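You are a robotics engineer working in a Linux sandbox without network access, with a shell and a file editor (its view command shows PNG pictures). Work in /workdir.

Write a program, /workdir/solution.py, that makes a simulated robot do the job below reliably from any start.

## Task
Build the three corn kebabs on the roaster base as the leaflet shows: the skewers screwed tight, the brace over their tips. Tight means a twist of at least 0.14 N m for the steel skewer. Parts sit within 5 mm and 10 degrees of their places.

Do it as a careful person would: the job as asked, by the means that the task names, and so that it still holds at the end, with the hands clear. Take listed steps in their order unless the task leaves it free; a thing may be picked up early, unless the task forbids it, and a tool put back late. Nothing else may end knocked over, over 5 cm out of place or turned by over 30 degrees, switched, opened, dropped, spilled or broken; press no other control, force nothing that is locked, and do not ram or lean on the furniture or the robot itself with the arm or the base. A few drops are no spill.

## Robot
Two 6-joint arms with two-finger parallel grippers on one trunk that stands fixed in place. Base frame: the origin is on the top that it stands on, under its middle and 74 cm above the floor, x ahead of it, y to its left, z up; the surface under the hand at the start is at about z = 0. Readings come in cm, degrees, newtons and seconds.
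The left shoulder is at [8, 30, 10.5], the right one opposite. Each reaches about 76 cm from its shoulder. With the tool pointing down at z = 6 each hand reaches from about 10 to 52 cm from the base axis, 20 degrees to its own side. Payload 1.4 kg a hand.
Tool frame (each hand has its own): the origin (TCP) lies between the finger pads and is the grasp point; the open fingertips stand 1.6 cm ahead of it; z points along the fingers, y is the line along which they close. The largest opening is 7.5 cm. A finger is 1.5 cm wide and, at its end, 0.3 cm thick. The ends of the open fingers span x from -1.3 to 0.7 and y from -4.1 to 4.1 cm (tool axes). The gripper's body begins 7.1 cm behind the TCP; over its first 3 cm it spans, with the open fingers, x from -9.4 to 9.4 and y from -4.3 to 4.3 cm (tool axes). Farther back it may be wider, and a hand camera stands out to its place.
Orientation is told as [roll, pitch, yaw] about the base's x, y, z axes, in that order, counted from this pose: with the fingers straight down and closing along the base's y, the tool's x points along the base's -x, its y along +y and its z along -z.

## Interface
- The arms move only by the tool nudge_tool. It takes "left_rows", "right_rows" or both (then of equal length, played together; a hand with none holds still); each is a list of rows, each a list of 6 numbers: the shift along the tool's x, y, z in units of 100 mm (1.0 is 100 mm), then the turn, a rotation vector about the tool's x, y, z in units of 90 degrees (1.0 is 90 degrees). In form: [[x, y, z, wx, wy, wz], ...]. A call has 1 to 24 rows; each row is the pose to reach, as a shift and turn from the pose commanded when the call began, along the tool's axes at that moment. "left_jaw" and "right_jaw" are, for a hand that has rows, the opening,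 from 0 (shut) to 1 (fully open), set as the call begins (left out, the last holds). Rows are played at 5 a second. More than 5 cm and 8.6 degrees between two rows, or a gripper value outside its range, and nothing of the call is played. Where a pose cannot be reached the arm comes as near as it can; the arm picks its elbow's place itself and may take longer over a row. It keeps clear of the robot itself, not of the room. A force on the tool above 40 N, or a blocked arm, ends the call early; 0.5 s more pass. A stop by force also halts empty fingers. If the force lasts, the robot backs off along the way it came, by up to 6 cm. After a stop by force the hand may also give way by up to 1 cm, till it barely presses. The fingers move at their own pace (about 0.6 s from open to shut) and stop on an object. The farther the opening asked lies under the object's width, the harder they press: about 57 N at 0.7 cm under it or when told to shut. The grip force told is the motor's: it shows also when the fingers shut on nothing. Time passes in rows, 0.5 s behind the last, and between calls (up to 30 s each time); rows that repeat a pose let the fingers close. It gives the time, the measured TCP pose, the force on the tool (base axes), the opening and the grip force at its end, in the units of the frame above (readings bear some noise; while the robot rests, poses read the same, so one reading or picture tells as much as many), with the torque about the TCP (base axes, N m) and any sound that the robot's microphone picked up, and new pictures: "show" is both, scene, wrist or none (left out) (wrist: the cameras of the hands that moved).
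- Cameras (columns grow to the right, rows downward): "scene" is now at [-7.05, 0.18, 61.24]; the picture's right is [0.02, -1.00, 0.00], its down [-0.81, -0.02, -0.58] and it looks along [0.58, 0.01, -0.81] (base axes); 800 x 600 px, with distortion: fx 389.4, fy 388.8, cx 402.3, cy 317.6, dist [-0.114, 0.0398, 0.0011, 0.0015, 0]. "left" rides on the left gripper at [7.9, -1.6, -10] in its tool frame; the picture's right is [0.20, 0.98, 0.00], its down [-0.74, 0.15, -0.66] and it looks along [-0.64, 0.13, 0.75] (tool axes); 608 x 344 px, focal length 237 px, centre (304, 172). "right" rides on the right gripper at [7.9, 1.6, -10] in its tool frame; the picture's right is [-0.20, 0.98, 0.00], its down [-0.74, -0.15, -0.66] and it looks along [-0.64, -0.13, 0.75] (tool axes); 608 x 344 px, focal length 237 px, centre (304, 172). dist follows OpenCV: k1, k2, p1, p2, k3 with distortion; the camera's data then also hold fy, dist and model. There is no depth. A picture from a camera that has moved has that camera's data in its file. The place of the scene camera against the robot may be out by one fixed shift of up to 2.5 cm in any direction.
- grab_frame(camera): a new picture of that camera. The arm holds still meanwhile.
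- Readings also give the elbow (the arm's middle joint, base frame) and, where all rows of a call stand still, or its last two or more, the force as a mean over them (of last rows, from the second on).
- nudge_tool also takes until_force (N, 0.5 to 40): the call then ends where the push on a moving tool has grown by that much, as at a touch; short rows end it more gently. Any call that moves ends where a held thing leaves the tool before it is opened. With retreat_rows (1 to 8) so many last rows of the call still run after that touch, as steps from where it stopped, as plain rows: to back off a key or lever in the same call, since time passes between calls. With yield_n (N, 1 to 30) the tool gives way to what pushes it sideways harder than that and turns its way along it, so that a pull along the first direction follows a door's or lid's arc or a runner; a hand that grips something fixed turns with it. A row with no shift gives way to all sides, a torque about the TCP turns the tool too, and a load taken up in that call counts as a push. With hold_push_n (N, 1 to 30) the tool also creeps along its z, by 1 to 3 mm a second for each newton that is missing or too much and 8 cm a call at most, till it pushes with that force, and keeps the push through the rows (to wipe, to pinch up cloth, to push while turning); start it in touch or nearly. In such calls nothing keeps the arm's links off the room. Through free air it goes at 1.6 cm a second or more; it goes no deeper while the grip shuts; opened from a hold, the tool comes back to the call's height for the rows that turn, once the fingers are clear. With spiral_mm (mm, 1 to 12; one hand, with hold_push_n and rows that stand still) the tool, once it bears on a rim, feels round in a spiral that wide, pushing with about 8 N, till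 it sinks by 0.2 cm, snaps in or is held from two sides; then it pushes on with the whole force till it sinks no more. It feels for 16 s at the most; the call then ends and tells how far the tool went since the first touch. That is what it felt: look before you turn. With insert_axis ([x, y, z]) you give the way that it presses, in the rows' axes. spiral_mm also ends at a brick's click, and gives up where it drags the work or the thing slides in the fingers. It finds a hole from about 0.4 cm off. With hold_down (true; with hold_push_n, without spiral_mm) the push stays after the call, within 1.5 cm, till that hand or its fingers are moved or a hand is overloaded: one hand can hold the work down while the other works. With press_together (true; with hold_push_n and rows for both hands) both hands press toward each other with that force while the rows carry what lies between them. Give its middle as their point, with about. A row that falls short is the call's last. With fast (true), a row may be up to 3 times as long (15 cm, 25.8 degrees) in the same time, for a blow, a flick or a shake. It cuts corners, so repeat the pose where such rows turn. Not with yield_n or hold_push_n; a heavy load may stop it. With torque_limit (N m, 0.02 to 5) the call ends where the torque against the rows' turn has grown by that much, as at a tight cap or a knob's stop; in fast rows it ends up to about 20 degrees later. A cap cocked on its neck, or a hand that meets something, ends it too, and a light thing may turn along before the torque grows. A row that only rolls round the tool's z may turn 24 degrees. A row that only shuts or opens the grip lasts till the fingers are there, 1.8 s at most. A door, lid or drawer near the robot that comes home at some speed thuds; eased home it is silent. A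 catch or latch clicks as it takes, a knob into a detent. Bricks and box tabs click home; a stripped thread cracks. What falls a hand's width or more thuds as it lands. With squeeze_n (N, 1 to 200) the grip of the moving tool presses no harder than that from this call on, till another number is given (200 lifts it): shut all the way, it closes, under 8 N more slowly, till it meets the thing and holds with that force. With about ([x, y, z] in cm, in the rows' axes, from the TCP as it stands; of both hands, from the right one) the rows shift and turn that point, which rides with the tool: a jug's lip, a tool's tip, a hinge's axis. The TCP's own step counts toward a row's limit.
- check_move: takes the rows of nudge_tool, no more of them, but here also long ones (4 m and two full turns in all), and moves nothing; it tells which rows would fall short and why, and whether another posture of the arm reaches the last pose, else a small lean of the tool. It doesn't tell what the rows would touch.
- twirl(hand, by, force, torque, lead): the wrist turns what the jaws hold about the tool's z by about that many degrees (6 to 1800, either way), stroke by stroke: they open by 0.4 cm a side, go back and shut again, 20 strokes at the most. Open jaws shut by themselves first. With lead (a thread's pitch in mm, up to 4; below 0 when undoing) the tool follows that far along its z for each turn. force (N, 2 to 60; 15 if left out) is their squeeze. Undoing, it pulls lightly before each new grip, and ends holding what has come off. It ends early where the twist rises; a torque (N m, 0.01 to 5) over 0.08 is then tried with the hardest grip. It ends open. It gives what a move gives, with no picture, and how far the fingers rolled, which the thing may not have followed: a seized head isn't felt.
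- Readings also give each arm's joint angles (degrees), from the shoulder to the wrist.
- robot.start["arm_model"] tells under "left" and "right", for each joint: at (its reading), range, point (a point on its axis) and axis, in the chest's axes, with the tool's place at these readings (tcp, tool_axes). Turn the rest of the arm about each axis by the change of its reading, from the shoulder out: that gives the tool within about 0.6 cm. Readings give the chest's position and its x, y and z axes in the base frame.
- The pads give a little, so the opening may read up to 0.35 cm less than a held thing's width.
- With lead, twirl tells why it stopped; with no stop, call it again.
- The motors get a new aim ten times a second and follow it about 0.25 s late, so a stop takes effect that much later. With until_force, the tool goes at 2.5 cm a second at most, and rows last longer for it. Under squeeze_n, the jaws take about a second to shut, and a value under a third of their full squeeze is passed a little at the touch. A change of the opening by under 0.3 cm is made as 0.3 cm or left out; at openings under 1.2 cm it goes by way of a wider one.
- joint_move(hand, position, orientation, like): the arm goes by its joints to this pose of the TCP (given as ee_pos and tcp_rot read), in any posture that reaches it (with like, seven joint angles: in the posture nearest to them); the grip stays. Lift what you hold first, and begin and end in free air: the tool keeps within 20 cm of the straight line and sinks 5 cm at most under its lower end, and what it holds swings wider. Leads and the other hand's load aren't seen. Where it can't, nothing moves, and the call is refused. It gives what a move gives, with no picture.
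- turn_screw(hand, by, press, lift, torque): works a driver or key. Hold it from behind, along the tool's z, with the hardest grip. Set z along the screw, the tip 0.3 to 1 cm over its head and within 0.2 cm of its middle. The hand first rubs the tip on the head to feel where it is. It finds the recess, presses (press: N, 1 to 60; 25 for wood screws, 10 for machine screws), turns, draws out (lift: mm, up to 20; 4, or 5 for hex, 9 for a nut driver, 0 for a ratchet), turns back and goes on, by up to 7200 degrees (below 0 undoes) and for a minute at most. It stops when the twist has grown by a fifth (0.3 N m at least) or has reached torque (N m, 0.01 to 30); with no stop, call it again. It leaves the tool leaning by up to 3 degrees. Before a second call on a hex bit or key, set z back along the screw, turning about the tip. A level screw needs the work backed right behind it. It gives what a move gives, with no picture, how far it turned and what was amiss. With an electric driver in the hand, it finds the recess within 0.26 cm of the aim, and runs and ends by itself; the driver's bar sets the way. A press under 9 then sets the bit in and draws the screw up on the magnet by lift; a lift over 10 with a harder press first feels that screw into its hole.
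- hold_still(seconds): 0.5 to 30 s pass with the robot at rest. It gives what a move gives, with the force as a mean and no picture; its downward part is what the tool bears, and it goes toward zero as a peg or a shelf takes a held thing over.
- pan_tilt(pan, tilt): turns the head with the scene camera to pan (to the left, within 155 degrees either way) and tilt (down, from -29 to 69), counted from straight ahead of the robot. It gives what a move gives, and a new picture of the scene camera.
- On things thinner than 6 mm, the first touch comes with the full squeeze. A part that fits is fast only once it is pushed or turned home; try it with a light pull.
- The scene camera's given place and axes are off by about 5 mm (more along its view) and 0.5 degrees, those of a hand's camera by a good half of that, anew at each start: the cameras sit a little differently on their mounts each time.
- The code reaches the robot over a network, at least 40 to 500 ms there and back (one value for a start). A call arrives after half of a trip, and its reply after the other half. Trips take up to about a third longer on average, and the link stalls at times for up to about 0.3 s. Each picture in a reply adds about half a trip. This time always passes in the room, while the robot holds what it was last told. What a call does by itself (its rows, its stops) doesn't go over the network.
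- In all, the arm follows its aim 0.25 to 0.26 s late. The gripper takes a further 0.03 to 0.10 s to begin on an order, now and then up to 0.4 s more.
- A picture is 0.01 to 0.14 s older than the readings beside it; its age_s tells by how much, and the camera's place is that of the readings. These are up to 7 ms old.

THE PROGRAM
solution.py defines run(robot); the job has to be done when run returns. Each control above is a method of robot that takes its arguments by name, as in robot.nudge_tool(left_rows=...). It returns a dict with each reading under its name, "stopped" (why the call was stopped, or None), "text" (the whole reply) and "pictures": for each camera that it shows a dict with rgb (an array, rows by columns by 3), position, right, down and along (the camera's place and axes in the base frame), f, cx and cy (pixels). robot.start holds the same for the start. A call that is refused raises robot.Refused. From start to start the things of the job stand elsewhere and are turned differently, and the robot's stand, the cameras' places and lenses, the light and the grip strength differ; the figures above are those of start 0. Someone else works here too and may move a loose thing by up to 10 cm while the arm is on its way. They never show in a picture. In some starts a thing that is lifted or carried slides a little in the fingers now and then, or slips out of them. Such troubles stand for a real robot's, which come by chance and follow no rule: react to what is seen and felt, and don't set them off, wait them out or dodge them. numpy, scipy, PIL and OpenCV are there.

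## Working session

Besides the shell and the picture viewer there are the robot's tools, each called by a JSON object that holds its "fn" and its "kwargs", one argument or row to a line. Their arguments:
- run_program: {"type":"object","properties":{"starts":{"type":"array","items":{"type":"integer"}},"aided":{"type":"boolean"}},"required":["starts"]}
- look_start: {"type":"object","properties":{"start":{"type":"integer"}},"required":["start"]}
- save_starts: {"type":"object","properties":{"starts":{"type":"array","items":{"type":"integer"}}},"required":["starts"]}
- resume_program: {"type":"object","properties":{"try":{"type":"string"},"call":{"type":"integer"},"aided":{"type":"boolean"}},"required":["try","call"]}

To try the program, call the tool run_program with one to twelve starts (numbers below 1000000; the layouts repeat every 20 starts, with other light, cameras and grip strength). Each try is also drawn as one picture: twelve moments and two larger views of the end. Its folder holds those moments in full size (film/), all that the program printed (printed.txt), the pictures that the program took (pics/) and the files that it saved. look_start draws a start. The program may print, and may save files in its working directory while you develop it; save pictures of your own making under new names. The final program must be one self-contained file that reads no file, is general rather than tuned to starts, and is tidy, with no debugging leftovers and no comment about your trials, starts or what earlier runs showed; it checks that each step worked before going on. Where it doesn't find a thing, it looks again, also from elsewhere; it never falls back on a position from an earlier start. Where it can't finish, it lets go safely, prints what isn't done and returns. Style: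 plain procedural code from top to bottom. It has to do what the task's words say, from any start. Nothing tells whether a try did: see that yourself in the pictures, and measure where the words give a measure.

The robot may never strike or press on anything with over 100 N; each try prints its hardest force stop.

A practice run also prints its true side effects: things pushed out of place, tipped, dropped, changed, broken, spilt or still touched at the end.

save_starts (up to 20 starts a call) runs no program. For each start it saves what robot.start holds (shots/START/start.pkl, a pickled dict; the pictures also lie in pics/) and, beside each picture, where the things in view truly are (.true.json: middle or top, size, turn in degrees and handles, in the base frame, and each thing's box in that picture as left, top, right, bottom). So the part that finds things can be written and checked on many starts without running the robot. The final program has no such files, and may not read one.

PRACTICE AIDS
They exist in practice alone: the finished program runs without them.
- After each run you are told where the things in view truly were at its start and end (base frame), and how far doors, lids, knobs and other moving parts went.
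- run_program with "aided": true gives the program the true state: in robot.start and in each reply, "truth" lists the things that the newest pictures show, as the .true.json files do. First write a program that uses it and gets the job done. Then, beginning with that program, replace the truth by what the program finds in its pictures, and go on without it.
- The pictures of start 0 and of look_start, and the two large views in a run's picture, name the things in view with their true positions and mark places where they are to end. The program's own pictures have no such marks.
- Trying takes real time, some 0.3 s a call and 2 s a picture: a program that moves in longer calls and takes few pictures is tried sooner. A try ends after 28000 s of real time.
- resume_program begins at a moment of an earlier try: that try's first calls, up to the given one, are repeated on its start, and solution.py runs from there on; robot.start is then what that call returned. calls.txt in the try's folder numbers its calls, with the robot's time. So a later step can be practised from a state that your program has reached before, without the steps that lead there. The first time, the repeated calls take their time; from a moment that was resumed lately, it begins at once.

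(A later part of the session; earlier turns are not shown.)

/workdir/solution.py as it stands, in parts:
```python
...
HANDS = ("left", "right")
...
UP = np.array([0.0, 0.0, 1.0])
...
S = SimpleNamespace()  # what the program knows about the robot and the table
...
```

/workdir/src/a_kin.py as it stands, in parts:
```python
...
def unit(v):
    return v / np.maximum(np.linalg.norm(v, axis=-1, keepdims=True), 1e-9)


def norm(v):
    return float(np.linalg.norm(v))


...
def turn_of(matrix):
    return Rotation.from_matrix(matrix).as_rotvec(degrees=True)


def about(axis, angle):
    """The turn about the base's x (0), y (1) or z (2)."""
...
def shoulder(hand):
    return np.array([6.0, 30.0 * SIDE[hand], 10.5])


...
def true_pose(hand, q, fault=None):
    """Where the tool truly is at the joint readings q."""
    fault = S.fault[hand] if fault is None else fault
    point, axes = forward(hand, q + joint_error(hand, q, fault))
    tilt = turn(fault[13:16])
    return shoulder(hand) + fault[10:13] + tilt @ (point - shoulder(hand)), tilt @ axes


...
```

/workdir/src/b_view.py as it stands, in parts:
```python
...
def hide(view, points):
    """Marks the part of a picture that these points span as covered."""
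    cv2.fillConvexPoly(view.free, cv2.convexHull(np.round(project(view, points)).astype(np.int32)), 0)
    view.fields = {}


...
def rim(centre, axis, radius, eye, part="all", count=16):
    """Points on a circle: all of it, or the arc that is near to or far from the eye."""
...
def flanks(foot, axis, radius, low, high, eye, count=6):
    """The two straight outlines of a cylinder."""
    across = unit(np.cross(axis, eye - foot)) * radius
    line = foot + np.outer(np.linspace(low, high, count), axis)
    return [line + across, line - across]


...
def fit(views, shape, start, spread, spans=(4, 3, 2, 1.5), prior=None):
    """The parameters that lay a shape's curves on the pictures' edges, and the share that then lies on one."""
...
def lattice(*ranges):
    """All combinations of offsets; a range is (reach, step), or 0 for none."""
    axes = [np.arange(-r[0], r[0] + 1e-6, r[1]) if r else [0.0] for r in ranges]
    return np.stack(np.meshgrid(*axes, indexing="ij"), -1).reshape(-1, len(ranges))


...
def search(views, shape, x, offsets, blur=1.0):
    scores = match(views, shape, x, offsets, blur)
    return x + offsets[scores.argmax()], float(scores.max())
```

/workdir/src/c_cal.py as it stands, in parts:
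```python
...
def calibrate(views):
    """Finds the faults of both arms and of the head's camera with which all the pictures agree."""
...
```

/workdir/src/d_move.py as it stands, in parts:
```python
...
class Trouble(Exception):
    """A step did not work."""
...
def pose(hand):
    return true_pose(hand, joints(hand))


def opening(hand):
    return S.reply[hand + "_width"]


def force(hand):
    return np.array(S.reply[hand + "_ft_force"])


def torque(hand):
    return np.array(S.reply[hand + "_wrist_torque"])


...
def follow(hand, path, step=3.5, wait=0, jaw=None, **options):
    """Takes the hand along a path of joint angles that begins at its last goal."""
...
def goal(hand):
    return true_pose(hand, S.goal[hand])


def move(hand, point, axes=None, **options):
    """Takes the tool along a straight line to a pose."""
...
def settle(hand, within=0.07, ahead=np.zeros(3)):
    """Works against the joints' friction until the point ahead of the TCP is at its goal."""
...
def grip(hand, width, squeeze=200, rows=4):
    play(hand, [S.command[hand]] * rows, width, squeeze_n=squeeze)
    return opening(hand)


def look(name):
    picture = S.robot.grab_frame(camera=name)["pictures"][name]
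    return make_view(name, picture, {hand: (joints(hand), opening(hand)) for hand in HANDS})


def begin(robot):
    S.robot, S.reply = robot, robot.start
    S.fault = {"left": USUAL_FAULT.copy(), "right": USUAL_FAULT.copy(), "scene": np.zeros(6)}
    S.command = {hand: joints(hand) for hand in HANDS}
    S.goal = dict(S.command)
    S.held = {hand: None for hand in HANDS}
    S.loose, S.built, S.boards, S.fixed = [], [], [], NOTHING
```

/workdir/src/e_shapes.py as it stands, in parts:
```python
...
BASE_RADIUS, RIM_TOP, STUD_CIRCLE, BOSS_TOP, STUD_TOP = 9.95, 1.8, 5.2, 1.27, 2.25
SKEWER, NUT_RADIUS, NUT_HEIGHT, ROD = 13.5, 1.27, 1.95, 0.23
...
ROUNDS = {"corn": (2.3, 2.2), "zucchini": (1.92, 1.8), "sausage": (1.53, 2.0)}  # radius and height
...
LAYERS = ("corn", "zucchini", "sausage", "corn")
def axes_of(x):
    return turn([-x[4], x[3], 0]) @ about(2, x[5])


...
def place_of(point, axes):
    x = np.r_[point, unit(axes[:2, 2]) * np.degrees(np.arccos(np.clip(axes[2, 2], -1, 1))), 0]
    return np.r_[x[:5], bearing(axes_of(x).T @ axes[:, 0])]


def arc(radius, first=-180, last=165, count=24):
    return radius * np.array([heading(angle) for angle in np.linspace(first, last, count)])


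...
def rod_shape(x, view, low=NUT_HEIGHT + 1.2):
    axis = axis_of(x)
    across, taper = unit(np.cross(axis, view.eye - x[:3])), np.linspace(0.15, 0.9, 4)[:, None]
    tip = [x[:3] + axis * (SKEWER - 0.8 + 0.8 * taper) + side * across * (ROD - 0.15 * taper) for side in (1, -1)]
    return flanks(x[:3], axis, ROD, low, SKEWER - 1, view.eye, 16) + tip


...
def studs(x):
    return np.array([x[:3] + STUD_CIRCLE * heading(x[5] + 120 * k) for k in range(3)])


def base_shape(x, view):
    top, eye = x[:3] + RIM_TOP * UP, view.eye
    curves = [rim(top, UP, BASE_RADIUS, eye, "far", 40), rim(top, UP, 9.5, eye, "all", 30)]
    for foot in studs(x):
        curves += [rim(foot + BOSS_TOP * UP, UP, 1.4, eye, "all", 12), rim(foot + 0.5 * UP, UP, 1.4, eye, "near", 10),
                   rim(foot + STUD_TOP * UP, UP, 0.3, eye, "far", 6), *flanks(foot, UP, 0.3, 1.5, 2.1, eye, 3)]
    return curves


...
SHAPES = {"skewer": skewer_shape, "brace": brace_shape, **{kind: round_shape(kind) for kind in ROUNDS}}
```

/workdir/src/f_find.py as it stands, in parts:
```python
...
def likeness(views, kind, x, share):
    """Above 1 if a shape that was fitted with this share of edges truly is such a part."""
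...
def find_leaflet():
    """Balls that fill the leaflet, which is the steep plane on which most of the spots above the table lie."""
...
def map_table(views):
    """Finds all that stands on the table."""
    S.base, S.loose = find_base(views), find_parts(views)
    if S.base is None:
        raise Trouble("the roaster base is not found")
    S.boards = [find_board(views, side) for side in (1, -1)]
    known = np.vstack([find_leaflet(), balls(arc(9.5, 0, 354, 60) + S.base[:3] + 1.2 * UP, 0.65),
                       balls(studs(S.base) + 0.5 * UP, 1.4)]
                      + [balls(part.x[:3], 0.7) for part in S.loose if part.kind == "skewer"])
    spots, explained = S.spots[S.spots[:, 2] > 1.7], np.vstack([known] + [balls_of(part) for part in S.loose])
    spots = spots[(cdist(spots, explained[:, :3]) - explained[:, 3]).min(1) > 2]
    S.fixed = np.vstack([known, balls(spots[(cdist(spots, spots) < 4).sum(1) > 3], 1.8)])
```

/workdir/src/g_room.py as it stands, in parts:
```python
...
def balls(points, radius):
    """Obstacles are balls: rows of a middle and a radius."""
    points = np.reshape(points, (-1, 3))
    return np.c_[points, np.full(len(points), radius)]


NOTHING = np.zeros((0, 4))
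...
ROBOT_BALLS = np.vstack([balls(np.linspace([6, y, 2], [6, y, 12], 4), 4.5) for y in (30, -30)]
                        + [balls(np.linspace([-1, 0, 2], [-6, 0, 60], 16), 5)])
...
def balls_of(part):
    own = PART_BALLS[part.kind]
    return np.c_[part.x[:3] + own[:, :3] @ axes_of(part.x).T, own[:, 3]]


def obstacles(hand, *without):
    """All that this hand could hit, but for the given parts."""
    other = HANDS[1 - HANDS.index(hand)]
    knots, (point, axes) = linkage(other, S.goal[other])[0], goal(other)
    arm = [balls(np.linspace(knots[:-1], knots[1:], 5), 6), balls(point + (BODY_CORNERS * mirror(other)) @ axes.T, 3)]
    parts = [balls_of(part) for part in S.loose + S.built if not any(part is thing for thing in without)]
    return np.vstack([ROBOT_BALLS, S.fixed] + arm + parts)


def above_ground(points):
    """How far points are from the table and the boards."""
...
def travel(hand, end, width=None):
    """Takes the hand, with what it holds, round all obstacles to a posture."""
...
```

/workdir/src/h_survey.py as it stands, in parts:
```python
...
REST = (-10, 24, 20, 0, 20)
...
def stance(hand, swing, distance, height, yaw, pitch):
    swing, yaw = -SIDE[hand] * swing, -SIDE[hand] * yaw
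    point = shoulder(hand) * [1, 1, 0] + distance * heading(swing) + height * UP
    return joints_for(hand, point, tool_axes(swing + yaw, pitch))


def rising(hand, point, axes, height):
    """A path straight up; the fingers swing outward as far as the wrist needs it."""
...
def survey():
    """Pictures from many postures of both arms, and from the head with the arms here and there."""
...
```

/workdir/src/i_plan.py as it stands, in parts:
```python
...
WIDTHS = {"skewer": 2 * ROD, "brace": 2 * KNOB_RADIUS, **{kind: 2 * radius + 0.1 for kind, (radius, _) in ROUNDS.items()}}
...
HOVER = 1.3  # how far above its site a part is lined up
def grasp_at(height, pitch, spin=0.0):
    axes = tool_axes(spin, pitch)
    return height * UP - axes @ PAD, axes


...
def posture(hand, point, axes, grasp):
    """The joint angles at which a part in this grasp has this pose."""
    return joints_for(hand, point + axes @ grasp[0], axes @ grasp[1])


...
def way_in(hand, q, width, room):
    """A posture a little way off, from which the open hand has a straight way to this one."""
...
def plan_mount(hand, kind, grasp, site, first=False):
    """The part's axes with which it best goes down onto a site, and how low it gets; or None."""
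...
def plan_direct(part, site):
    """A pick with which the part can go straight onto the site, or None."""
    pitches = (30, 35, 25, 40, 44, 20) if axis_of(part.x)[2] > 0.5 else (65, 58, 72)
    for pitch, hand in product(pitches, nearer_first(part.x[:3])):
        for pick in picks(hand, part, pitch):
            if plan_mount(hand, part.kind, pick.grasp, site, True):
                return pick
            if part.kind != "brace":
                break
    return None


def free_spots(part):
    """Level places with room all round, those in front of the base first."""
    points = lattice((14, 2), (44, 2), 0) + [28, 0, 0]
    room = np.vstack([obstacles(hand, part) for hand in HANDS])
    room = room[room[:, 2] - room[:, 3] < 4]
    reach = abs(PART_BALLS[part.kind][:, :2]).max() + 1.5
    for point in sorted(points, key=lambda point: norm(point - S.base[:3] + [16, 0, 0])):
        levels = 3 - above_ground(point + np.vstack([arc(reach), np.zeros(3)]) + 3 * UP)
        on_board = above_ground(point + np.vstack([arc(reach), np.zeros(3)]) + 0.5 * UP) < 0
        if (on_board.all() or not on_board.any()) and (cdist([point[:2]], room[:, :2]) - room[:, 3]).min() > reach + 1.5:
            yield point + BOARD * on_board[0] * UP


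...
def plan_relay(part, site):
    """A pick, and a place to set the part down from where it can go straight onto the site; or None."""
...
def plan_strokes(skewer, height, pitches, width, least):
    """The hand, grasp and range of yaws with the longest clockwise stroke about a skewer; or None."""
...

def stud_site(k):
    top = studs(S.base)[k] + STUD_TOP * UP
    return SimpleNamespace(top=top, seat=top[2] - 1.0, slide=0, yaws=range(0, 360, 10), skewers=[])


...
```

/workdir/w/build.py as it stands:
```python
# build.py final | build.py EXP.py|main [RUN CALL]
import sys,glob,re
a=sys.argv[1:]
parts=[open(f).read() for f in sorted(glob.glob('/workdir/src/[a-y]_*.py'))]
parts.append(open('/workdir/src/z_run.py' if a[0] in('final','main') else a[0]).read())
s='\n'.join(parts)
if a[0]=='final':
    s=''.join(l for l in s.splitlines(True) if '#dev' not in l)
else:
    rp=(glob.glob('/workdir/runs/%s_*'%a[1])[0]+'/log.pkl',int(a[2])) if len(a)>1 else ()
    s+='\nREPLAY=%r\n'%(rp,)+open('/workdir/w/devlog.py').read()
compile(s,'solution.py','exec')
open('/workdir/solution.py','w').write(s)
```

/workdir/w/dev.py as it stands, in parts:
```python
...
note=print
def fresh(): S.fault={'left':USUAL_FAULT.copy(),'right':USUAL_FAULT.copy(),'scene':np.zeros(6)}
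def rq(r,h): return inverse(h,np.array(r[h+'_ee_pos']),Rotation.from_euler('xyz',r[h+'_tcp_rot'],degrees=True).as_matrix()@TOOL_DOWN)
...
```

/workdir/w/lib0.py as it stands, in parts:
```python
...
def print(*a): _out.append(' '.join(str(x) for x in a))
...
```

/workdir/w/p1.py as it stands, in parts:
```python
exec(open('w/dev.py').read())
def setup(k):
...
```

```bash
cd /workdir && export OMP_NUM_THREADS=1 OPENBLAS_NUM_THREADS=1; (timeout 550 python3 w/p1.py 2 4 5 6 7 8 9 10 11 > w/a1.txt 2>&1 &  timeout 550 python3 w/p1.py 12 13 14 15 16 17 18 19 > w/a2.txt 2>&1; wait); cat w/a1.txt w/a2.txt | grep -E "start|relay|NO|None|Error|spin|pitch (2|4)|skewer.*pitch 35|line"
```

```text
start 2 [39.25  4.53  0.04  0.    0.   -2.28]
      spin ('left', 135, 36, 30) tight ('left', 35, -123, 22) cpu 0.2
      spin ('left', 180, 55, 15) tight ('left', 70, -94, 22) cpu 0.3
      spin ('left', 150, 30, 30) tight ('left', 50, -119, 22) cpu 0.3
start 4 [39.71  8.42 -0.    0.    0.   -3.89]
      spin ('left', 150, 45, 30) tight ('left', 40, 95, 22) cpu 0.3
      spin ('left', 235, 91, 0) tight ('left', 85, 101, 22) cpu 0.4
      spin ('left', 175, 44, 15) tight ('left', 55, -105, 22) cpu 0.3
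    sausage NO PLAN [array([ 52.86, -15.99,   0.57,  33.56,  -2.65,   0.  ])]
start 5 [39.99 -0.56  0.01  0.    0.   -7.59]
      spin ('right', 120, 96, 30) tight ('right', 30, -58, 22) cpu 0.2
      spin ('left', 160, 41, 30) tight ('left', 50, 86, 22) cpu 0.3
      spin ('right', 165, 119, 15) tight ('right', 55, -30, 22) cpu 0.4
    corn left [ 23.92  29.55   1.08 -29.48   1.07] pitch 20 w 1.0 slide 0.0 yaw -40 routes 1 1 cpu 0.5 0.2
start 6 [32.69 18.53  0.06  0.    0.    0.06]
      spin ('left', 245, 108, 0) tight ('left', 275, 123, 30) cpu 0.6
      spin ('left', 240, 100, 0) tight ('left', 100, 110, 22) cpu 0.3
      spin ('left', 240, 86, 0) tight ('left', 155, -8, 22) cpu 0.3
start 7 [37.45 -6.1   0.01  0.    0.    0.01]
      spin ('right', 150, 108, 30) tight ('right', 50, -41, 22) cpu 0.3
      spin ('left', 170, 37, 15) tight ('left', 55, -117, 22) cpu 0.3
      spin ('right', 240, 153, 0) tight ('right', 85, -6, 22) cpu 0.4
    sausage relay right [32.56  4.41  1.59 -3.4  89.88  0.  ] -> [ 22.    -6.     1.53  49.92  74.88 -33.69]
start 8 [37.13  0.57 -0.06  0.    0.    0.11]
      spin ('left', 130, 25, 30) tight ('right', 35, 165, 22) cpu 0.3
      spin ('left', 170, 43, 15) tight ('left', 65, 88, 22) cpu 0.3
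      spin ('right', 175, 127, 15) tight ('right', 60, -22, 22) cpu 0.3
start 9 [36.62  5.69  0.04  0.    0.    0.66]
      spin ('left', 170, 50, 15) tight ('left', 55, -104, 22) cpu 0.3
      spin ('left', 235, 79, 0) tight ('left', 100, -65, 22) cpu 0.4
      spin ('left', 195, 49, 15) tight ('left', 70, -105, 22) cpu 0.4
start 10 [39.53 13.55 -0.01  0.    0.   -0.65]
      spin ('left', 165, 56, 15) tight ('left', 55, 101, 22) cpu 0.3
    skewer right [ 43.48 -11.78   1.18  -0.2   -0.01] pitch 35 w 1.6 slide 0.0 yaw 60 routes 2 1 cpu 0.2 0.2
      spin ('left', 240, 98, 0) tight ('left', 100, 108, 22) cpu 0.4
      spin ('left', 240, 85, 0) tight ('left', 70, -89, 22) cpu 0.4
start 11 [39.46 12.56  0.02  0.    0.   -3.41]
      spin ('left', 170, 60, 15) tight ('left', 55, 100, 22) cpu 0.3
    skewer right [ 43.94 -11.45   1.22   0.44  -0.21] pitch 35 w 1.6 slide 0.0 yaw 60 routes 2 2 cpu 0.2 0.3
      spin ('left', 240, 97, 0) tight ('left', 100, 102, 22) cpu 0.3
      spin ('left', 235, 79, 0) tight ('left', 80, -85, 22) cpu 0.3
    zucchini right [ 27.4  -23.98   0.97   1.59 -28.05] pitch 40 w 1.6 slide 0.0 yaw 50 routes 1 1 cpu 0.4 0.1
start 12 [37.66 -6.72 -0.03  0.    0.   -0.81]
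      spin ('right', 150, 107, 30) tight ('right', 45, -47, 22) cpu 0.2
      spin ('right', 160, 123, 15) tight ('right', 55, 168, 22) cpu 0.3
      spin ('right', 235, 147, 0) tight ('right', 80, -17, 22) cpu 0.3
start 13 [38.24  7.86  0.02  0.    0.   -2.85]
      spin ('left', 130, 34, 30) tight ('left', 30, 94, 22) cpu 0.2
      spin ('left', 155, 49, 15) tight ('left', 60, 99, 22) cpu 0.3
      spin ('right', 155, 128, 30) tight ('right', 50, -26, 22) cpu 0.3
start 14 [37.78 14.97  0.04  0.    0.   -8.56]
      spin ('left', 235, 101, 0) tight ('left', 95, 111, 22) cpu 0.3
    skewer right [ 43.98 -11.47   1.25  -0.43   0.12] pitch 35 w 1.6 slide 0.0 yaw 50 routes 2 1 cpu 0.2 0.2
      spin ('left', 160, 56, 15) tight ('left', 55, 101, 22) cpu 0.2
      spin ('left', 235, 86, 0) tight ('left', 75, -83, 22) cpu 0.3
    zucchini right [ 49.89 -13.08   0.67  19.47   0.2 ] pitch 44 w 1.6 slide 1.0 yaw 70 routes 1 2 cpu 0.4 0.2
    corn left [16.9  32.44  0.01  0.    0.  ] pitch 25 w 1.6 slide 0.0 yaw -20 routes 1 2 cpu 0.4 0.3
start 15 [41.27 -4.86 -0.1   0.    0.    2.16]
      spin ('right', 140, 102, 30) tight ('right', 35, 157, 22) cpu 0.2
      spin ('left', 155, 31, 30) tight ('left', 50, 81, 22) cpu 0.3
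      spin ('right', 200, 132, 15) tight ('right', 70, -22, 22) cpu 0.3
start 16 [39.36  9.97  0.08  0.    0.   -1.07]
      spin ('left', 150, 47, 30) tight ('left', 45, -107, 22) cpu 0.2
      spin ('left', 240, 93, 0) tight ('left', 80, 98, 22) cpu 0.3
      spin ('left', 180, 51, 15) tight ('left', 60, -103, 22) cpu 0.3
    zucchini right [ 48.38 -18.42   0.82  25.43  -1.21] pitch 40 w 1.6 slide 0.0 yaw 50 routes 1 2 cpu 0.3 0.2
start 17 [32.24  3.94  0.06  0.    0.    0.78]
      spin ('left', 150, 35, 30) tight ('left', 50, 85, 22) cpu 0.3
      spin ('left', 235, 77, 0) tight ('left', 80, 87, 22) cpu 0.4
      spin ('right', 180, 141, 15) tight ('right', 65, -8, 22) cpu 0.4
start 18 [32.94  8.16  0.01  0.    0.    6.58]
      spin ('left', 175, 56, 15) tight ('left', 65, -93, 22) cpu 0.3
      spin ('left', 240, 83, 0) tight ('left', 105, -61, 22) cpu 0.4
      spin ('left', 190, 48, 15) tight ('left', 70, -101, 22) cpu 0.4
    corn right [12.66 21.87 -0.06  0.    0.  ] pitch 40 w 1.6 slide 1.5 yaw 60 routes 2 3 cpu 0.6 0.9
    corn relay left [13.94 37.07 -0.1   0.    0.    0.  ] -> [  16.      8.      0.      0.      0.   -145.56]
start 19 [32.5   9.04  0.04  0.    0.   -0.21]
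      spin ('left', 190, 61, 15) tight ('left', 75, -88, 22) cpu 0.4
      spin ('left', 240, 80, 0) tight ('left', 100, -69, 22) cpu 0.4
      spin ('left', 240, 68, 0) tight ('left', 90, -86, 22) cpu 0.4
```

```bash
cd /workdir
python3 - <<'EOF'
import re
def sub(f,a,b,n=1):
    s=open(f).read(); assert a in s,(f,a); open(f,'w').write(s.replace(a,b) if n==0 else s.replace(a,b,n))
# base shape knows the skewers on it
sub('src/e_shapes.py','''    for foot in studs(x):
        curves += [rim(foot + BOSS_TOP * UP, UP, 1.4, eye, "all", 12), rim(foot + 0.5 * UP, UP, 1.4, eye, "near", 10),
                   rim(foot + STUD_TOP * UP, UP, 0.3, eye, "far", 6), *flanks(foot, UP, 0.3, 1.5, 2.1, eye, 3)]
    return curves
''','''    for foot, skewer in zip(studs(x), S.skewers):
        if skewer is None:
            curves += [rim(foot + BOSS_TOP * UP, UP, 1.4, eye, "all", 12), rim(foot + 0.5 * UP, UP, 1.4, eye, "near", 10),
                       rim(foot + STUD_TOP * UP, UP, 0.3, eye, "far", 6), *flanks(foot, UP, 0.3, 1.5, 2.1, eye, 3)]
        else:
            curves += rod_shape(np.r_[foot + BOSS_TOP * UP, 0, 0, 0], view, min(skewer.stack + 0.5, 11.5))
    return curves
''')
sub('src/d_move.py','''    S.loose, S.built, S.boards, S.fixed = [], [], [], NOTHING''','''    S.loose, S.built, S.boards, S.fixed = [], [], [], NOTHING
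    S.base, S.skewers = None, [None] * 3''')
sub('src/f_find.py','''    known = np.vstack([find_leaflet(), balls(arc(9.5, 0, 354, 60) + S.base[:3] + 1.2 * UP, 0.65),
                       balls(studs(S.base) + 0.5 * UP, 1.4)]
                      + [balls(part.x[:3], 0.7) for part in S.loose if part.kind == "skewer"])
    spots, explained = S.spots[S.spots[:, 2] > 1.7], np.vstack([known] + [balls_of(part) for part in S.loose])
''','''    known = np.vstack([find_leaflet()] + [balls(part.x[:3], 0.7) for part in S.loose if part.kind == "skewer"])
    spots = S.spots[S.spots[:, 2] > 1.7]
    explained = np.vstack([known, base_balls()] + [balls_of(part) for part in S.loose])
''')
sub('src/g_room.py','''def obstacles(hand, *without):''','''def base_balls():
    if S.base is None:
        return NOTHING
    return np.vstack([balls(arc(9.5, 0, 354, 60) + S.base[:3] + 1.2 * UP, 0.65), balls(studs(S.base) + 0.5 * UP, 1.4)])


def obstacles(hand, *without):''')
sub('src/g_room.py','[ROBOT_BALLS, S.fixed] + arm','[ROBOT_BALLS, S.fixed, base_balls()] + arm')
sub('src/i_plan.py','(30, 35, 25, 40, 44, 20)','(30, 35, 25, 40, 44, 20, 50, 57)')
sub('src/i_plan.py','''        levels = 3 - above_ground(point + np.vstack([arc(reach), np.zeros(3)]) + 3 * UP)
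''','')
s=open('src/i_plan.py').read()
s=s[:s.index('def stud_site(k):')]+'''def site_for(kind, k):
    """Where a part goes on at stud k: the top, the seat's height and how far the part may slide to it by itself."""
    feet, yaws = studs(S.base), range(0, 360, 10)
    tip = (BOSS_TOP + SKEWER) * UP
    if kind == "skewer":
        return SimpleNamespace(top=feet[k] + STUD_TOP * UP, seat=feet[k][2] + BOSS_TOP, slide=0, yaws=yaws)
    seat = S.base[2] + S.skewers[k].stack
    if kind == "brace":
        return SimpleNamespace(top=S.base[:3] + tip, seat=seat + 0.1, slide=0.7, yaws=S.base[5] + 120 * np.arange(3))
    return SimpleNamespace(top=feet[k] + tip, seat=seat + 0.3, slide=4.2, yaws=yaws)
'''
open('src/i_plan.py','w').write(s)
sub('w/dev.py',"def fresh(): S.fault=","def fresh(): S.skewers=[None]*3;S.fault=")
EOF
cat > src/j_act.py <<'EOF'

# ---------------------------------------------------------------- taking parts and putting them on

SQUEEZE = {"skewer": 30, "brace": 25, **{kind: 6 for kind in ROUNDS}}


def without(parts, part):
    return [other for other in parts if other is not part]


def sight(view, kind, x, reach=0.5):
    """The place of a part that stands at about x, as one picture has it; None if it is not there."""
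    found, _ = search([view], SHAPES[kind], x, lattice((reach, 0.1), (reach, 0.1), 0, 0, 0, 0))
    lean = 1 if kind == "skewer" else 2
    found, share = fit([view], SHAPES[kind], found, [0.2, 0.2, 0.02, lean, lean, 3 * (kind == "brace")], (3, 2, 1.5))
    note("    sight", kind, found - x, "share", share, "like", likeness([view], kind, found, share))  #dev
    return found if likeness([view], kind, found, share) > 0.8 else None


def held_place(hand):
    point, axes = pose(hand)
    offset, tool = S.held[hand].grasp
    return place_of(point - axes @ tool.T @ offset, axes @ tool.T)


def note_grasp(hand, x):
    point, axes = pose(hand)
    S.held[hand].grasp = axes_of(x).T @ (point - x[:3]), axes_of(x).T @ axes


def see_held(hand, view):
    """Measures how the held part sits in the fingers, and masks it in the picture."""
    part, x = S.held[hand], held_place(hand)
    if opening(hand) < WIDTHS[part.kind] - 0.7 or opening(hand) < 0.15:
        raise Trouble(f"the {part.kind} has slipped out of the fingers")
    bare = SimpleNamespace(**{**vars(view), "free": view.frame, "fields": {}}) if part.kind in ROUNDS else view
    found, share = fit([bare], SHAPES[part.kind], x, [0.05] * 3 + [2, 2, 2 * (part.kind == "brace")], (5, 3, 2, 1.5))
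    note("    held", part.kind, "n", S.robot.n, found - x, "share", share, "at", found)  #dev
    note_grasp(hand, found)
    spheres = balls_of(SimpleNamespace(kind=part.kind, x=found))
    for centre, radius in zip(spheres[:, :3], spheres[:, 3]):
        hide(view, rim(centre, view.axes[:, 2], radius + 0.25, view.eye + UP))
    return found


def bring(hand, point, axes, **options):
    """Takes the held part along a straight line to a pose."""
    offset, tool = S.held[hand].grasp
    return move(hand, point + axes @ offset, axes @ tool, **options)


def take(pick):
    """Grips a part and lifts it."""
    hand, part = pick.hand, pick.part
    note("take", part.kind, hand, pick.x, "n", S.robot.n)  #dev
    travel(hand, pick.entry, pick.width)
    x = sight(look(hand), part.kind, pick.x)
    if x is None:
        raise Trouble(f"the {part.kind} is not where it was")
    axes = axes_of(np.r_[pick.x[:5], x[5]])
    point = x[:3] + axes @ pick.grasp[0]
    stopped = move(hand, point + 0.7 * unit(goal(hand)[0] - point), axes @ pick.grasp[1], step=1.2)
    stopped = stopped or move(hand, point, step=1)
    if stopped or norm(pose(hand)[0] - point) > 0.9:
        raise Trouble(f"the {hand} hand is held up on its way to the {part.kind}")
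    settle(hand, 0.13)
    look(hand)  #dev
    width = grip(hand, 0, SQUEEZE[part.kind], 8)
    note("    width", width)  #dev
    if not max(WIDTHS[part.kind] - 0.6, 0.15) < width < WIDTHS[part.kind] + 0.4:
        raise Trouble(f"the fingers have not got the {part.kind}")
    S.held[hand], S.loose = part, without(S.loose, part)
    across = pose(hand)[1][:, 1]
    note_grasp(hand, x + np.r_[across * (across @ (pose(hand)[0] - x[:3] - axes @ pick.grasp[0])), 0, 0, 0])
    see_held(hand, look(hand))
    move(hand, goal(hand)[0] + 2.8 * UP, step=1)
    see_held(hand, look(hand))


def line_up(hand, site, axes, height):
    """Brings the held part right over the site, by what the hand's camera shows of both; gives the site's top."""
    kind = S.held[hand].kind
    for round_ in range(4):
        view = look(hand)
        x = see_held(hand, view)
        base, share = fit([view], base_shape, S.base, [0.1, 0.1, 0.05, 0, 0, 0.3], (6, 4, 2, 1.5))
        top = base[:3] + about(2, base[5] - S.base[5]) @ (site.top - S.base[:3])
        note("    base", base - S.base, "share", share, "off", x[:3] - top)  #dev
        if share < 0.3:
            raise Trouble("the roaster base is not where it was")
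        if kind != "brace":
            axes = about(2, x[5])
        if round_ and norm((x[:3] - top)[:2]) < 0.1 and norm(turn_of(axes.T @ axes_of(x))) < 1.5:
            break
        bring(hand, top + height * UP, axes, step=1)
        offset, tool = S.held[hand].grasp
        settle(hand, 0.08, -tool.T @ offset)
    return top, axes


def let_go(hand, part):
    """Opens the fingers and draws the hand away from the part that it has put in place."""
    width = WIDTHS[part.kind] + 1.2
    grip(hand, width, rows=3)
    S.held[hand] = None
    leave(hand, width)


def leave(hand, width):
    way_out = way_in(hand, S.goal[hand], width, obstacles(hand))
    if way_out is None:
        note("    no way out")  #dev
        return follow(hand, rising(hand, *goal(hand), goal(hand)[0][2] + 5), step=1.2)
    return move(hand, *true_pose(hand, way_out), step=1.5)


def mount(hand, k):
    """Puts the held part on at stud k."""
    part = S.held[hand]
    site = site_for(part.kind, k)
    plan = plan_mount(hand, part.kind, part.grasp, site)
    if plan is None:
        raise Trouble(f"the {part.kind} cannot be put on as it is held")
    note("mount", part.kind, k, site.top, "low", plan.low, "n", S.robot.n)  #dev
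    travel(hand, posture(hand, site.top + HOVER * UP, plan.axes, part.grasp))
    depth = 0.75 if part.kind == "skewer" else 1.0
    for aside in [np.zeros(3), *arc(0.22, 0, 300, 6)]:
        top, axes = line_up(hand, site, plan.axes, 0.45)
        move(hand, goal(hand)[0] + aside, step=1) if aside.any() else None
        move(hand, goal(hand)[0] - (0.45 + depth + 0.1) * UP, step=0.4)
        sunk = top[2] - see_held(hand, look(hand))[2]
        note("    sunk", sunk, force(hand))  #dev
        if sunk > 0.42:
            break
        move(hand, goal(hand)[0] + (depth + 1.2) * UP, step=0.8)
    else:
        raise Trouble(f"the {part.kind} does not go on")
    move(hand, goal(hand)[0] - max(top[2] - depth - 0.1 - plan.low, 0) * UP, step=0.8)
    note("    low", held_place(hand), force(hand))  #dev
    if part.kind == "skewer":
        part.x, part.stack, S.skewers[k] = np.r_[site.top[:2], site.seat, 0, 0, 0], BOSS_TOP + NUT_HEIGHT, part
    else:
        part.x = place_of(np.r_[site.top[:2], S.base[2] + S.skewers[k].stack], axes)
        S.skewers[k].stack += ROUNDS.get(part.kind, (0, 0))[1]
    S.built.append(part)
    let_go(hand, part)
    sight(look(hand), part.kind, part.x)


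def put_down(hand, x):
    part = S.held[hand]
    travel(hand, posture(hand, x[:3] + 4 * UP, axes_of(x), part.grasp))
    see_held(hand, look(hand))
    bring(hand, x[:3] + 0.6 * UP, axes_of(x), step=1.2)
    settle(hand, 0.15)
    bring(hand, x[:3] - 0.1 * UP, axes_of(x), step=0.5)
    part.x = x
    S.loose.append(part)
    let_go(hand, part)
    found = sight(look(hand), part.kind, x, 1.0)
    if found is None:
        raise Trouble(f"the {part.kind} does not lie where it was put")
    part.x = found


def fetch(kind, k):
    """Takes a part of this kind so that it can go on at stud k, if need be by way of a free spot; gives the hand."""
    site = site_for(kind, k)
    parts = sorted([part for part in S.loose if part.kind == kind],
                   key=lambda part: norm(part.x[:3] - S.base[:3]) + 100 * (part.likeness < 1.15))
    for _ in range(2):
        for part in parts:
            pick = plan_direct(part, site)
            if pick:
                make_room(pick.hand)
                take(pick)
                return pick.hand
        relay = next(filter(None, (plan_relay(part, site) for part in parts)), None)
        if relay is None:
            break
        make_room(relay[0].hand)
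        take(relay[0])
        put_down(relay[0].hand, relay[1])
        rest(relay[0].hand)
    raise Trouble(f"no {kind} is within reach")


def rest(hand):
    if norm(S.goal[hand] - stance(hand, *REST)) > 1:
        travel(hand, stance(hand, *REST))


def make_room(hand):
    rest(HANDS[1 - HANDS.index(hand)])


def stroke(plan, width, squeeze, degrees, **options):
    """Turns a skewer clockwise stroke by stroke, by so many degrees or till a stroke is stopped; tells why it was."""
    hand, path, stopped = plan.hand, plan.path, None
    make_room(hand)
    travel(hand, plan.entry, width)
    look(hand)  #dev
    move(hand, *true_pose(hand, path[plan.door]), step=1.2)
    at = plan.door
    while degrees > 0 and not stopped:
        follow(hand, path[at::-1])
        settle(hand, 0.12)
        held = grip(hand, 0, squeeze, 5)
        stopped = follow(hand, path, **options)
        degrees -= 5 * (len(path) - 1)
        note("    stroke", held, stopped, torque(hand), force(hand))  #dev
        grip(hand, width, rows=2)
        at = int(np.argmin([norm(q - S.goal[hand]) for q in path]))
        look(hand)  #dev
        note("      TRUE", [(t["centre"], t["yaw"]) for t in S.robot.truth or [] if t["name"] == "steel skewer" and norm((t["centre"] - goal(hand)[0])[:2]) < 3])  #dev
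    follow(hand, path[at:plan.door] + path[at:plan.door:-1] + [path[plan.door]])
    move(hand, *true_pose(hand, plan.entry), step=1.5)
    return stopped


def screw(k):
    """Spins the skewer down by its rod, then tightens it by its nut."""
    skewer = S.skewers[k]
    plan = plan_strokes(skewer, 11, (0, 15, 30), 2.2, 40)
    note("spin", plan.hand, plan.yaws[[0, -1]], "n", S.robot.n)  #dev
    stroke(plan, 2.2, 30, 1150, step=2)
    plan = plan_strokes(skewer, 1.6, (-22, -30), 4, 20)
    note("tighten", plan.hand, plan.yaws[[0, -1]], "n", S.robot.n)  #dev
    if not stroke(plan, 4, 40, 400, step=0.5, torque_limit=0.2):
        raise Trouble("the skewer does not get tight")
EOF
cat > src/z_run.py <<'EOF'

# ---------------------------------------------------------------- the job

def run(robot):
    begin(robot)
    views = survey()
    calibrate(views)
    map_table(views)
    del views
    order = np.argsort(-np.linalg.norm(studs(S.base) - shoulder("right"), axis=1))
    for k in order:
        mount(fetch("skewer", k), k)
        screw(k)
    for kind, k in product(LAYERS, order):
        mount(fetch(kind, k), k)
    mount(fetch("brace", 0), 0)
    for hand in HANDS:
        rest(hand)
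EOF
python3 - <<'EOF'
exec(open('/workdir/w/dev.py').read())
print(grasp_at(2.3,-22)[0]+[0,0,1.27], grasp_at(1.6,-22)[0]+[0,0,1.27])
EOF
```

```text
[0.16 0.   4.37] [0.16 0.   3.67]
```

```bash
cd /workdir && sed -i 's/plan_strokes(skewer, 1.6,/plan_strokes(skewer, 1.55,/' src/j_act.py && python3 w/build.py main
```

```text
(no output)
```

{"fn": "run_program", "kwargs": {
  "starts": [0,1,2],
  "aided": true
}}

```text
start 0: the program ran to its end; ended at 291 s after 193 calls; force stops 0; side effects: kebab skewer0 is still touched; picture: runs/013_start0/film.png
truly, at the start (base frame, cm): roaster base middle [32.3, -0.3, 1.2], turned -91.0 degrees; corn wheel middle [17.2, 22.6, 1.1], turned -91.0 degrees; corn wheel middle [23.6, 39.6, 1.8], turned 86.0 degrees; corn wheel middle [33.3, 38.7, 2.0], turned 150.0 degrees; zucchini round middle [24.8, -19.4, 2.1], turned -102.0 degrees; zucchini round middle [44.3, -19.9, 1.5], turned 102.0 degrees; zucchini round middle [44.0, -29.1, 1.7], turned -16.0 degrees; sausage round middle [38.4, -13.2, 1.7], turned -8.0 degrees; sausage round middle [30.4, -26.6, 2.2], turned -87.0 degrees; sausage round middle [12.9, -19.8, 1.0], turned -147.0 degrees; corn wheel middle [15.4, 30.6, 1.1], turned -167.0 degrees; corn wheel middle [30.7, 25.7, 2.3], turned -90.0 degrees; corn wheel middle [21.6, 14.8, 2.3], turned -99.0 degrees; skewer brace middle [45.9, 28.9, 3.2], turned -77.0 degrees; steel skewer middle [38.1, -18.4, 8.0], turned -87.0 degrees; steel skewer middle [38.4, -26.2, 8.0], turned -87.0 degrees
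truly, at the end (base frame, cm): roaster base middle [32.3, -0.3, 1.2], turned -91.0 degrees; corn wheel middle [17.2, 22.6, 1.1], turned -91.0 degrees; corn wheel middle [23.6, 39.6, 1.8], turned 86.0 degrees; corn wheel middle [33.3, 38.7, 2.0], turned 150.0 degrees; zucchini round middle [24.8, -19.4, 2.1], turned -102.0 degrees; zucchini round middle [44.3, -19.9, 1.5], turned 102.0 degrees; zucchini round middle [44.0, -29.1, 1.7], turned -16.0 degrees; sausage round middle [38.4, -13.1, 1.7], turned -9.0 degrees; sausage round middle [30.4, -26.6, 2.2], turned -87.0 degrees; sausage round middle [12.9, -19.8, 1.0], turned -147.0 degrees; corn wheel middle [15.4, 30.6, 1.1], turned -167.0 degrees; corn wheel middle [30.7, 25.7, 2.3], turned -90.0 degrees; corn wheel middle [21.6, 14.8, 2.3], turned -99.0 degrees; skewer brace middle [45.9, 28.9, 3.2], turned -77.0 degrees; steel skewer middle [34.4, -2.1, 8.5], turned -65.0 degrees; steel skewer middle [38.4, -26.2, 8.0], turned -87.0 degrees
Traceback (most recent call last):
  File "solution.py", line 1638, in run
    try: _run(Tape(robot, *REPLAY))
         ~~~~^^^^^^^^^^^^^^^^^^^^^^
  File "solution.py", line 1573, in run
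    mount(fetch("skewer", k), k)
    ~~~~~^^^^^^^^^^^^^^^^^^^^^^^
  File "solution.py", line 1467, in mount
    raise Trouble(f"the {part.kind} does not go on")
<run_path>.Trouble: the skewer does not go on

start 1: the program ran to its end; ended at 680 s after 362 calls; force stops 0; side effects: none; picture: runs/013_start1/film.png
truly, at the start (base frame, cm): roaster base middle [36.1, 7.4, 1.2], turned -91.0 degrees; corn wheel middle [45.2, 24.8, 2.3], turned 151.0 degrees; corn wheel middle [17.5, 23.0, 1.1], turned -175.0 degrees; zucchini round middle [51.6, -25.6, 0.9], turned 180.0 degrees; zucchini round middle [49.8, -7.5, 1.6], turned 133.0 degrees; zucchini round middle [30.0, -22.2, 2.1], turned -148.0 degrees; sausage round middle [50.7, -17.2, 1.0], turned 122.0 degrees; sausage round middle [36.4, -17.0, 2.2], turned -87.0 degrees; sausage round middle [39.4, -24.7, 2.2], turned 49.0 degrees; corn wheel middle [35.6, 49.4, 1.9], turned 68.0 degrees; corn wheel middle [34.6, 36.2, 2.3], turned -93.0 degrees; corn wheel middle [29.1, 25.0, 2.3], turned -161.0 degrees; skewer brace middle [51.3, 40.4, 3.2], turned -76.0 degrees; steel skewer middle [43.9, -8.8, 8.0], turned -87.0 degrees; steel skewer middle [44.3, -16.6, 8.0], turned -87.0 degrees; steel skewer middle [44.7, -24.4, 8.0], turned -87.0 degrees
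truly, at the end (base frame, cm): roaster base middle [36.1, 7.3, 1.2], turned -91.0 degrees; corn wheel middle [23.3, 44.1, 2.0], turned -180.0 degrees; corn wheel middle [45.2, 24.8, 2.3], turned 151.0 degrees; corn wheel middle [17.5, 23.0, 1.1], turned -175.0 degrees; zucchini round middle [51.6, -25.6, 0.9], turned 180.0 degrees; zucchini round middle [49.8, -7.5, 1.6], turned 133.0 degrees; zucchini round middle [30.0, -22.2, 2.1], turned -148.0 degrees; sausage round middle [50.7, -17.2, 1.0], turned 122.0 degrees; sausage round middle [36.3, -17.0, 2.2], turned -87.0 degrees; sausage round middle [39.3, -24.7, 2.2], turned 49.0 degrees; corn wheel middle [35.6, 49.4, 1.9], turned 68.0 degrees; corn wheel middle [34.6, 36.2, 2.3], turned -93.0 degrees; corn wheel middle [29.1, 25.0, 2.3], turned -161.0 degrees; skewer brace middle [51.3, 40.4, 3.2], turned -76.0 degrees; steel skewer middle [41.3, 7.2, 8.0], turned -68.0 degrees; steel skewer middle [33.6, 11.9, 8.0], turned -36.0 degrees
 if not stroke(plan, 4, 40, 400, step=0.5, torque_limit=0.2):
           ~~~~~~^^^^^^^^^^^^^^^^^^^^^^^^^^^^^^^^^^^^^^^^^^^^^^
  File "solution.py", line 1531, in stroke
    travel(hand, plan.entry, width)
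    ~~~~~~^^^^^^^^^^^^^^^^^^^^^^^^^
  File "solution.py", line 1108, in travel
    for q in route(hand, S.goal[hand], end, max(opening(hand), width or 0), load):
             ~~~~~^^^^^^^^^^^^^^^^^^^^^^^^^^^^^^^^^^^^^^^^^^^^^^^^^^^^^^^^^^^^^^^
  File "solution.py", line 1100, in route
    raise Trouble(f"the {hand} hand finds no free way")
<run_path>.Trouble: the right hand finds no free way

start 2: the program ran to its end; ended at 142 s after 85 calls; force stops 0; side effects: kebab skewer0 is still touched; picture: runs/013_start2/film.png
truly, at the start (base frame, cm): roaster base middle [39.3, 4.6, 1.2], turned -92.0 degrees; corn wheel middle [18.8, 31.5, 1.1], turned 161.0 degrees; corn wheel middle [35.6, 46.9, 1.1], turned 13.0 degrees; corn wheel middle [17.7, 19.3, 1.1], turned -112.0 degrees; zucchini round middle [38.2, -9.8, 2.1], turned 18.0 degrees; zucchini round middle [19.7, -12.0, 0.9], turned 35.0 degrees; zucchini round middle [24.9, -34.8, 1.6], turned -162.0 degrees; sausage round middle [50.4, -11.2, 1.0], turned -174.0 degrees; sausage round middle [36.0, -21.5, 2.2], turned -90.0 degrees; sausage round middle [20.0, -20.3, 1.0], turned 18.0 degrees; corn wheel middle [44.0, 20.1, 2.3], turned -167.0 degrees; corn wheel middle [34.4, 30.0, 2.3], turned -90.0 degrees; corn wheel middle [30.2, 37.3, 2.3], turned 168.0 degrees; skewer brace middle [47.9, 36.6, 3.2], turned -16.0 degrees; steel skewer middle [44.0, -13.7, 8.0], turned -90.0 degrees; steel skewer middle [44.0, -21.5, 8.0], turned -90.0 degrees
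truly, at the end (base frame, cm): roaster base middle [39.3, 4.6, 1.2], turned -92.0 degrees; corn wheel middle [18.8, 31.5, 1.1], turned 161.0 degrees; corn wheel middle [35.6, 46.9, 1.1], turned 13.0 degrees; corn wheel middle [17.7, 19.3, 1.1], turned -112.0 degrees; zucchini round middle [38.2, -9.8, 2.1], turned 18.0 degrees; zucchini round middle [19.7, -12.0, 0.9], turned 35.0 degrees; sausage round middle [50.4, -11.2, 1.0], turned -174.0 degrees; sausage round middle [36.0, -21.5, 2.2], turned -90.0 degrees; sausage round middle [20.0, -20.3, 1.0], turned 18.0 degrees; corn wheel middle [44.0, 20.1, 2.3], turned -167.0 degrees; corn wheel middle [34.4, 30.0, 2.3], turned -90.0 degrees; corn wheel middle [30.2, 37.3, 2.3], turned 168.0 degrees; skewer brace middle [47.9, 36.6, 3.2], turned -16.0 degrees; steel skewer middle [44.5, 4.1, 9.7], turned -67.0 degrees; steel skewer middle [44.0, -21.5, 8.0], turned -90.0 degrees; kebab leaflet middle [63.5, 4.0, 13.3], turned -90.0 degrees
Traceback (most recent call last):
  File "solution.py", line 1638, in run
    try: _run(Tape(robot, *REPLAY))
         ~~~~^^^^^^^^^^^^^^^^^^^^^^
  File "solution.py", line 1573, in run
    mount(fetch("skewer", k), k)
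    ~~~~~^^^^^^^^^^^^^^^^^^^^^^^
  File "solution.py", line 1458, in mount
    top, axes = line_up(hand, site, plan.axes, 0.45)
                ~~~~~~~^^^^^^^^^^^^^^^^^^^^^^^^^^^^^
  File "solution.py", line 1420, in line_up
    raise Trouble("the roaster base is not where it was")
<run_path>.Trouble: the roaster base is not where it was
```

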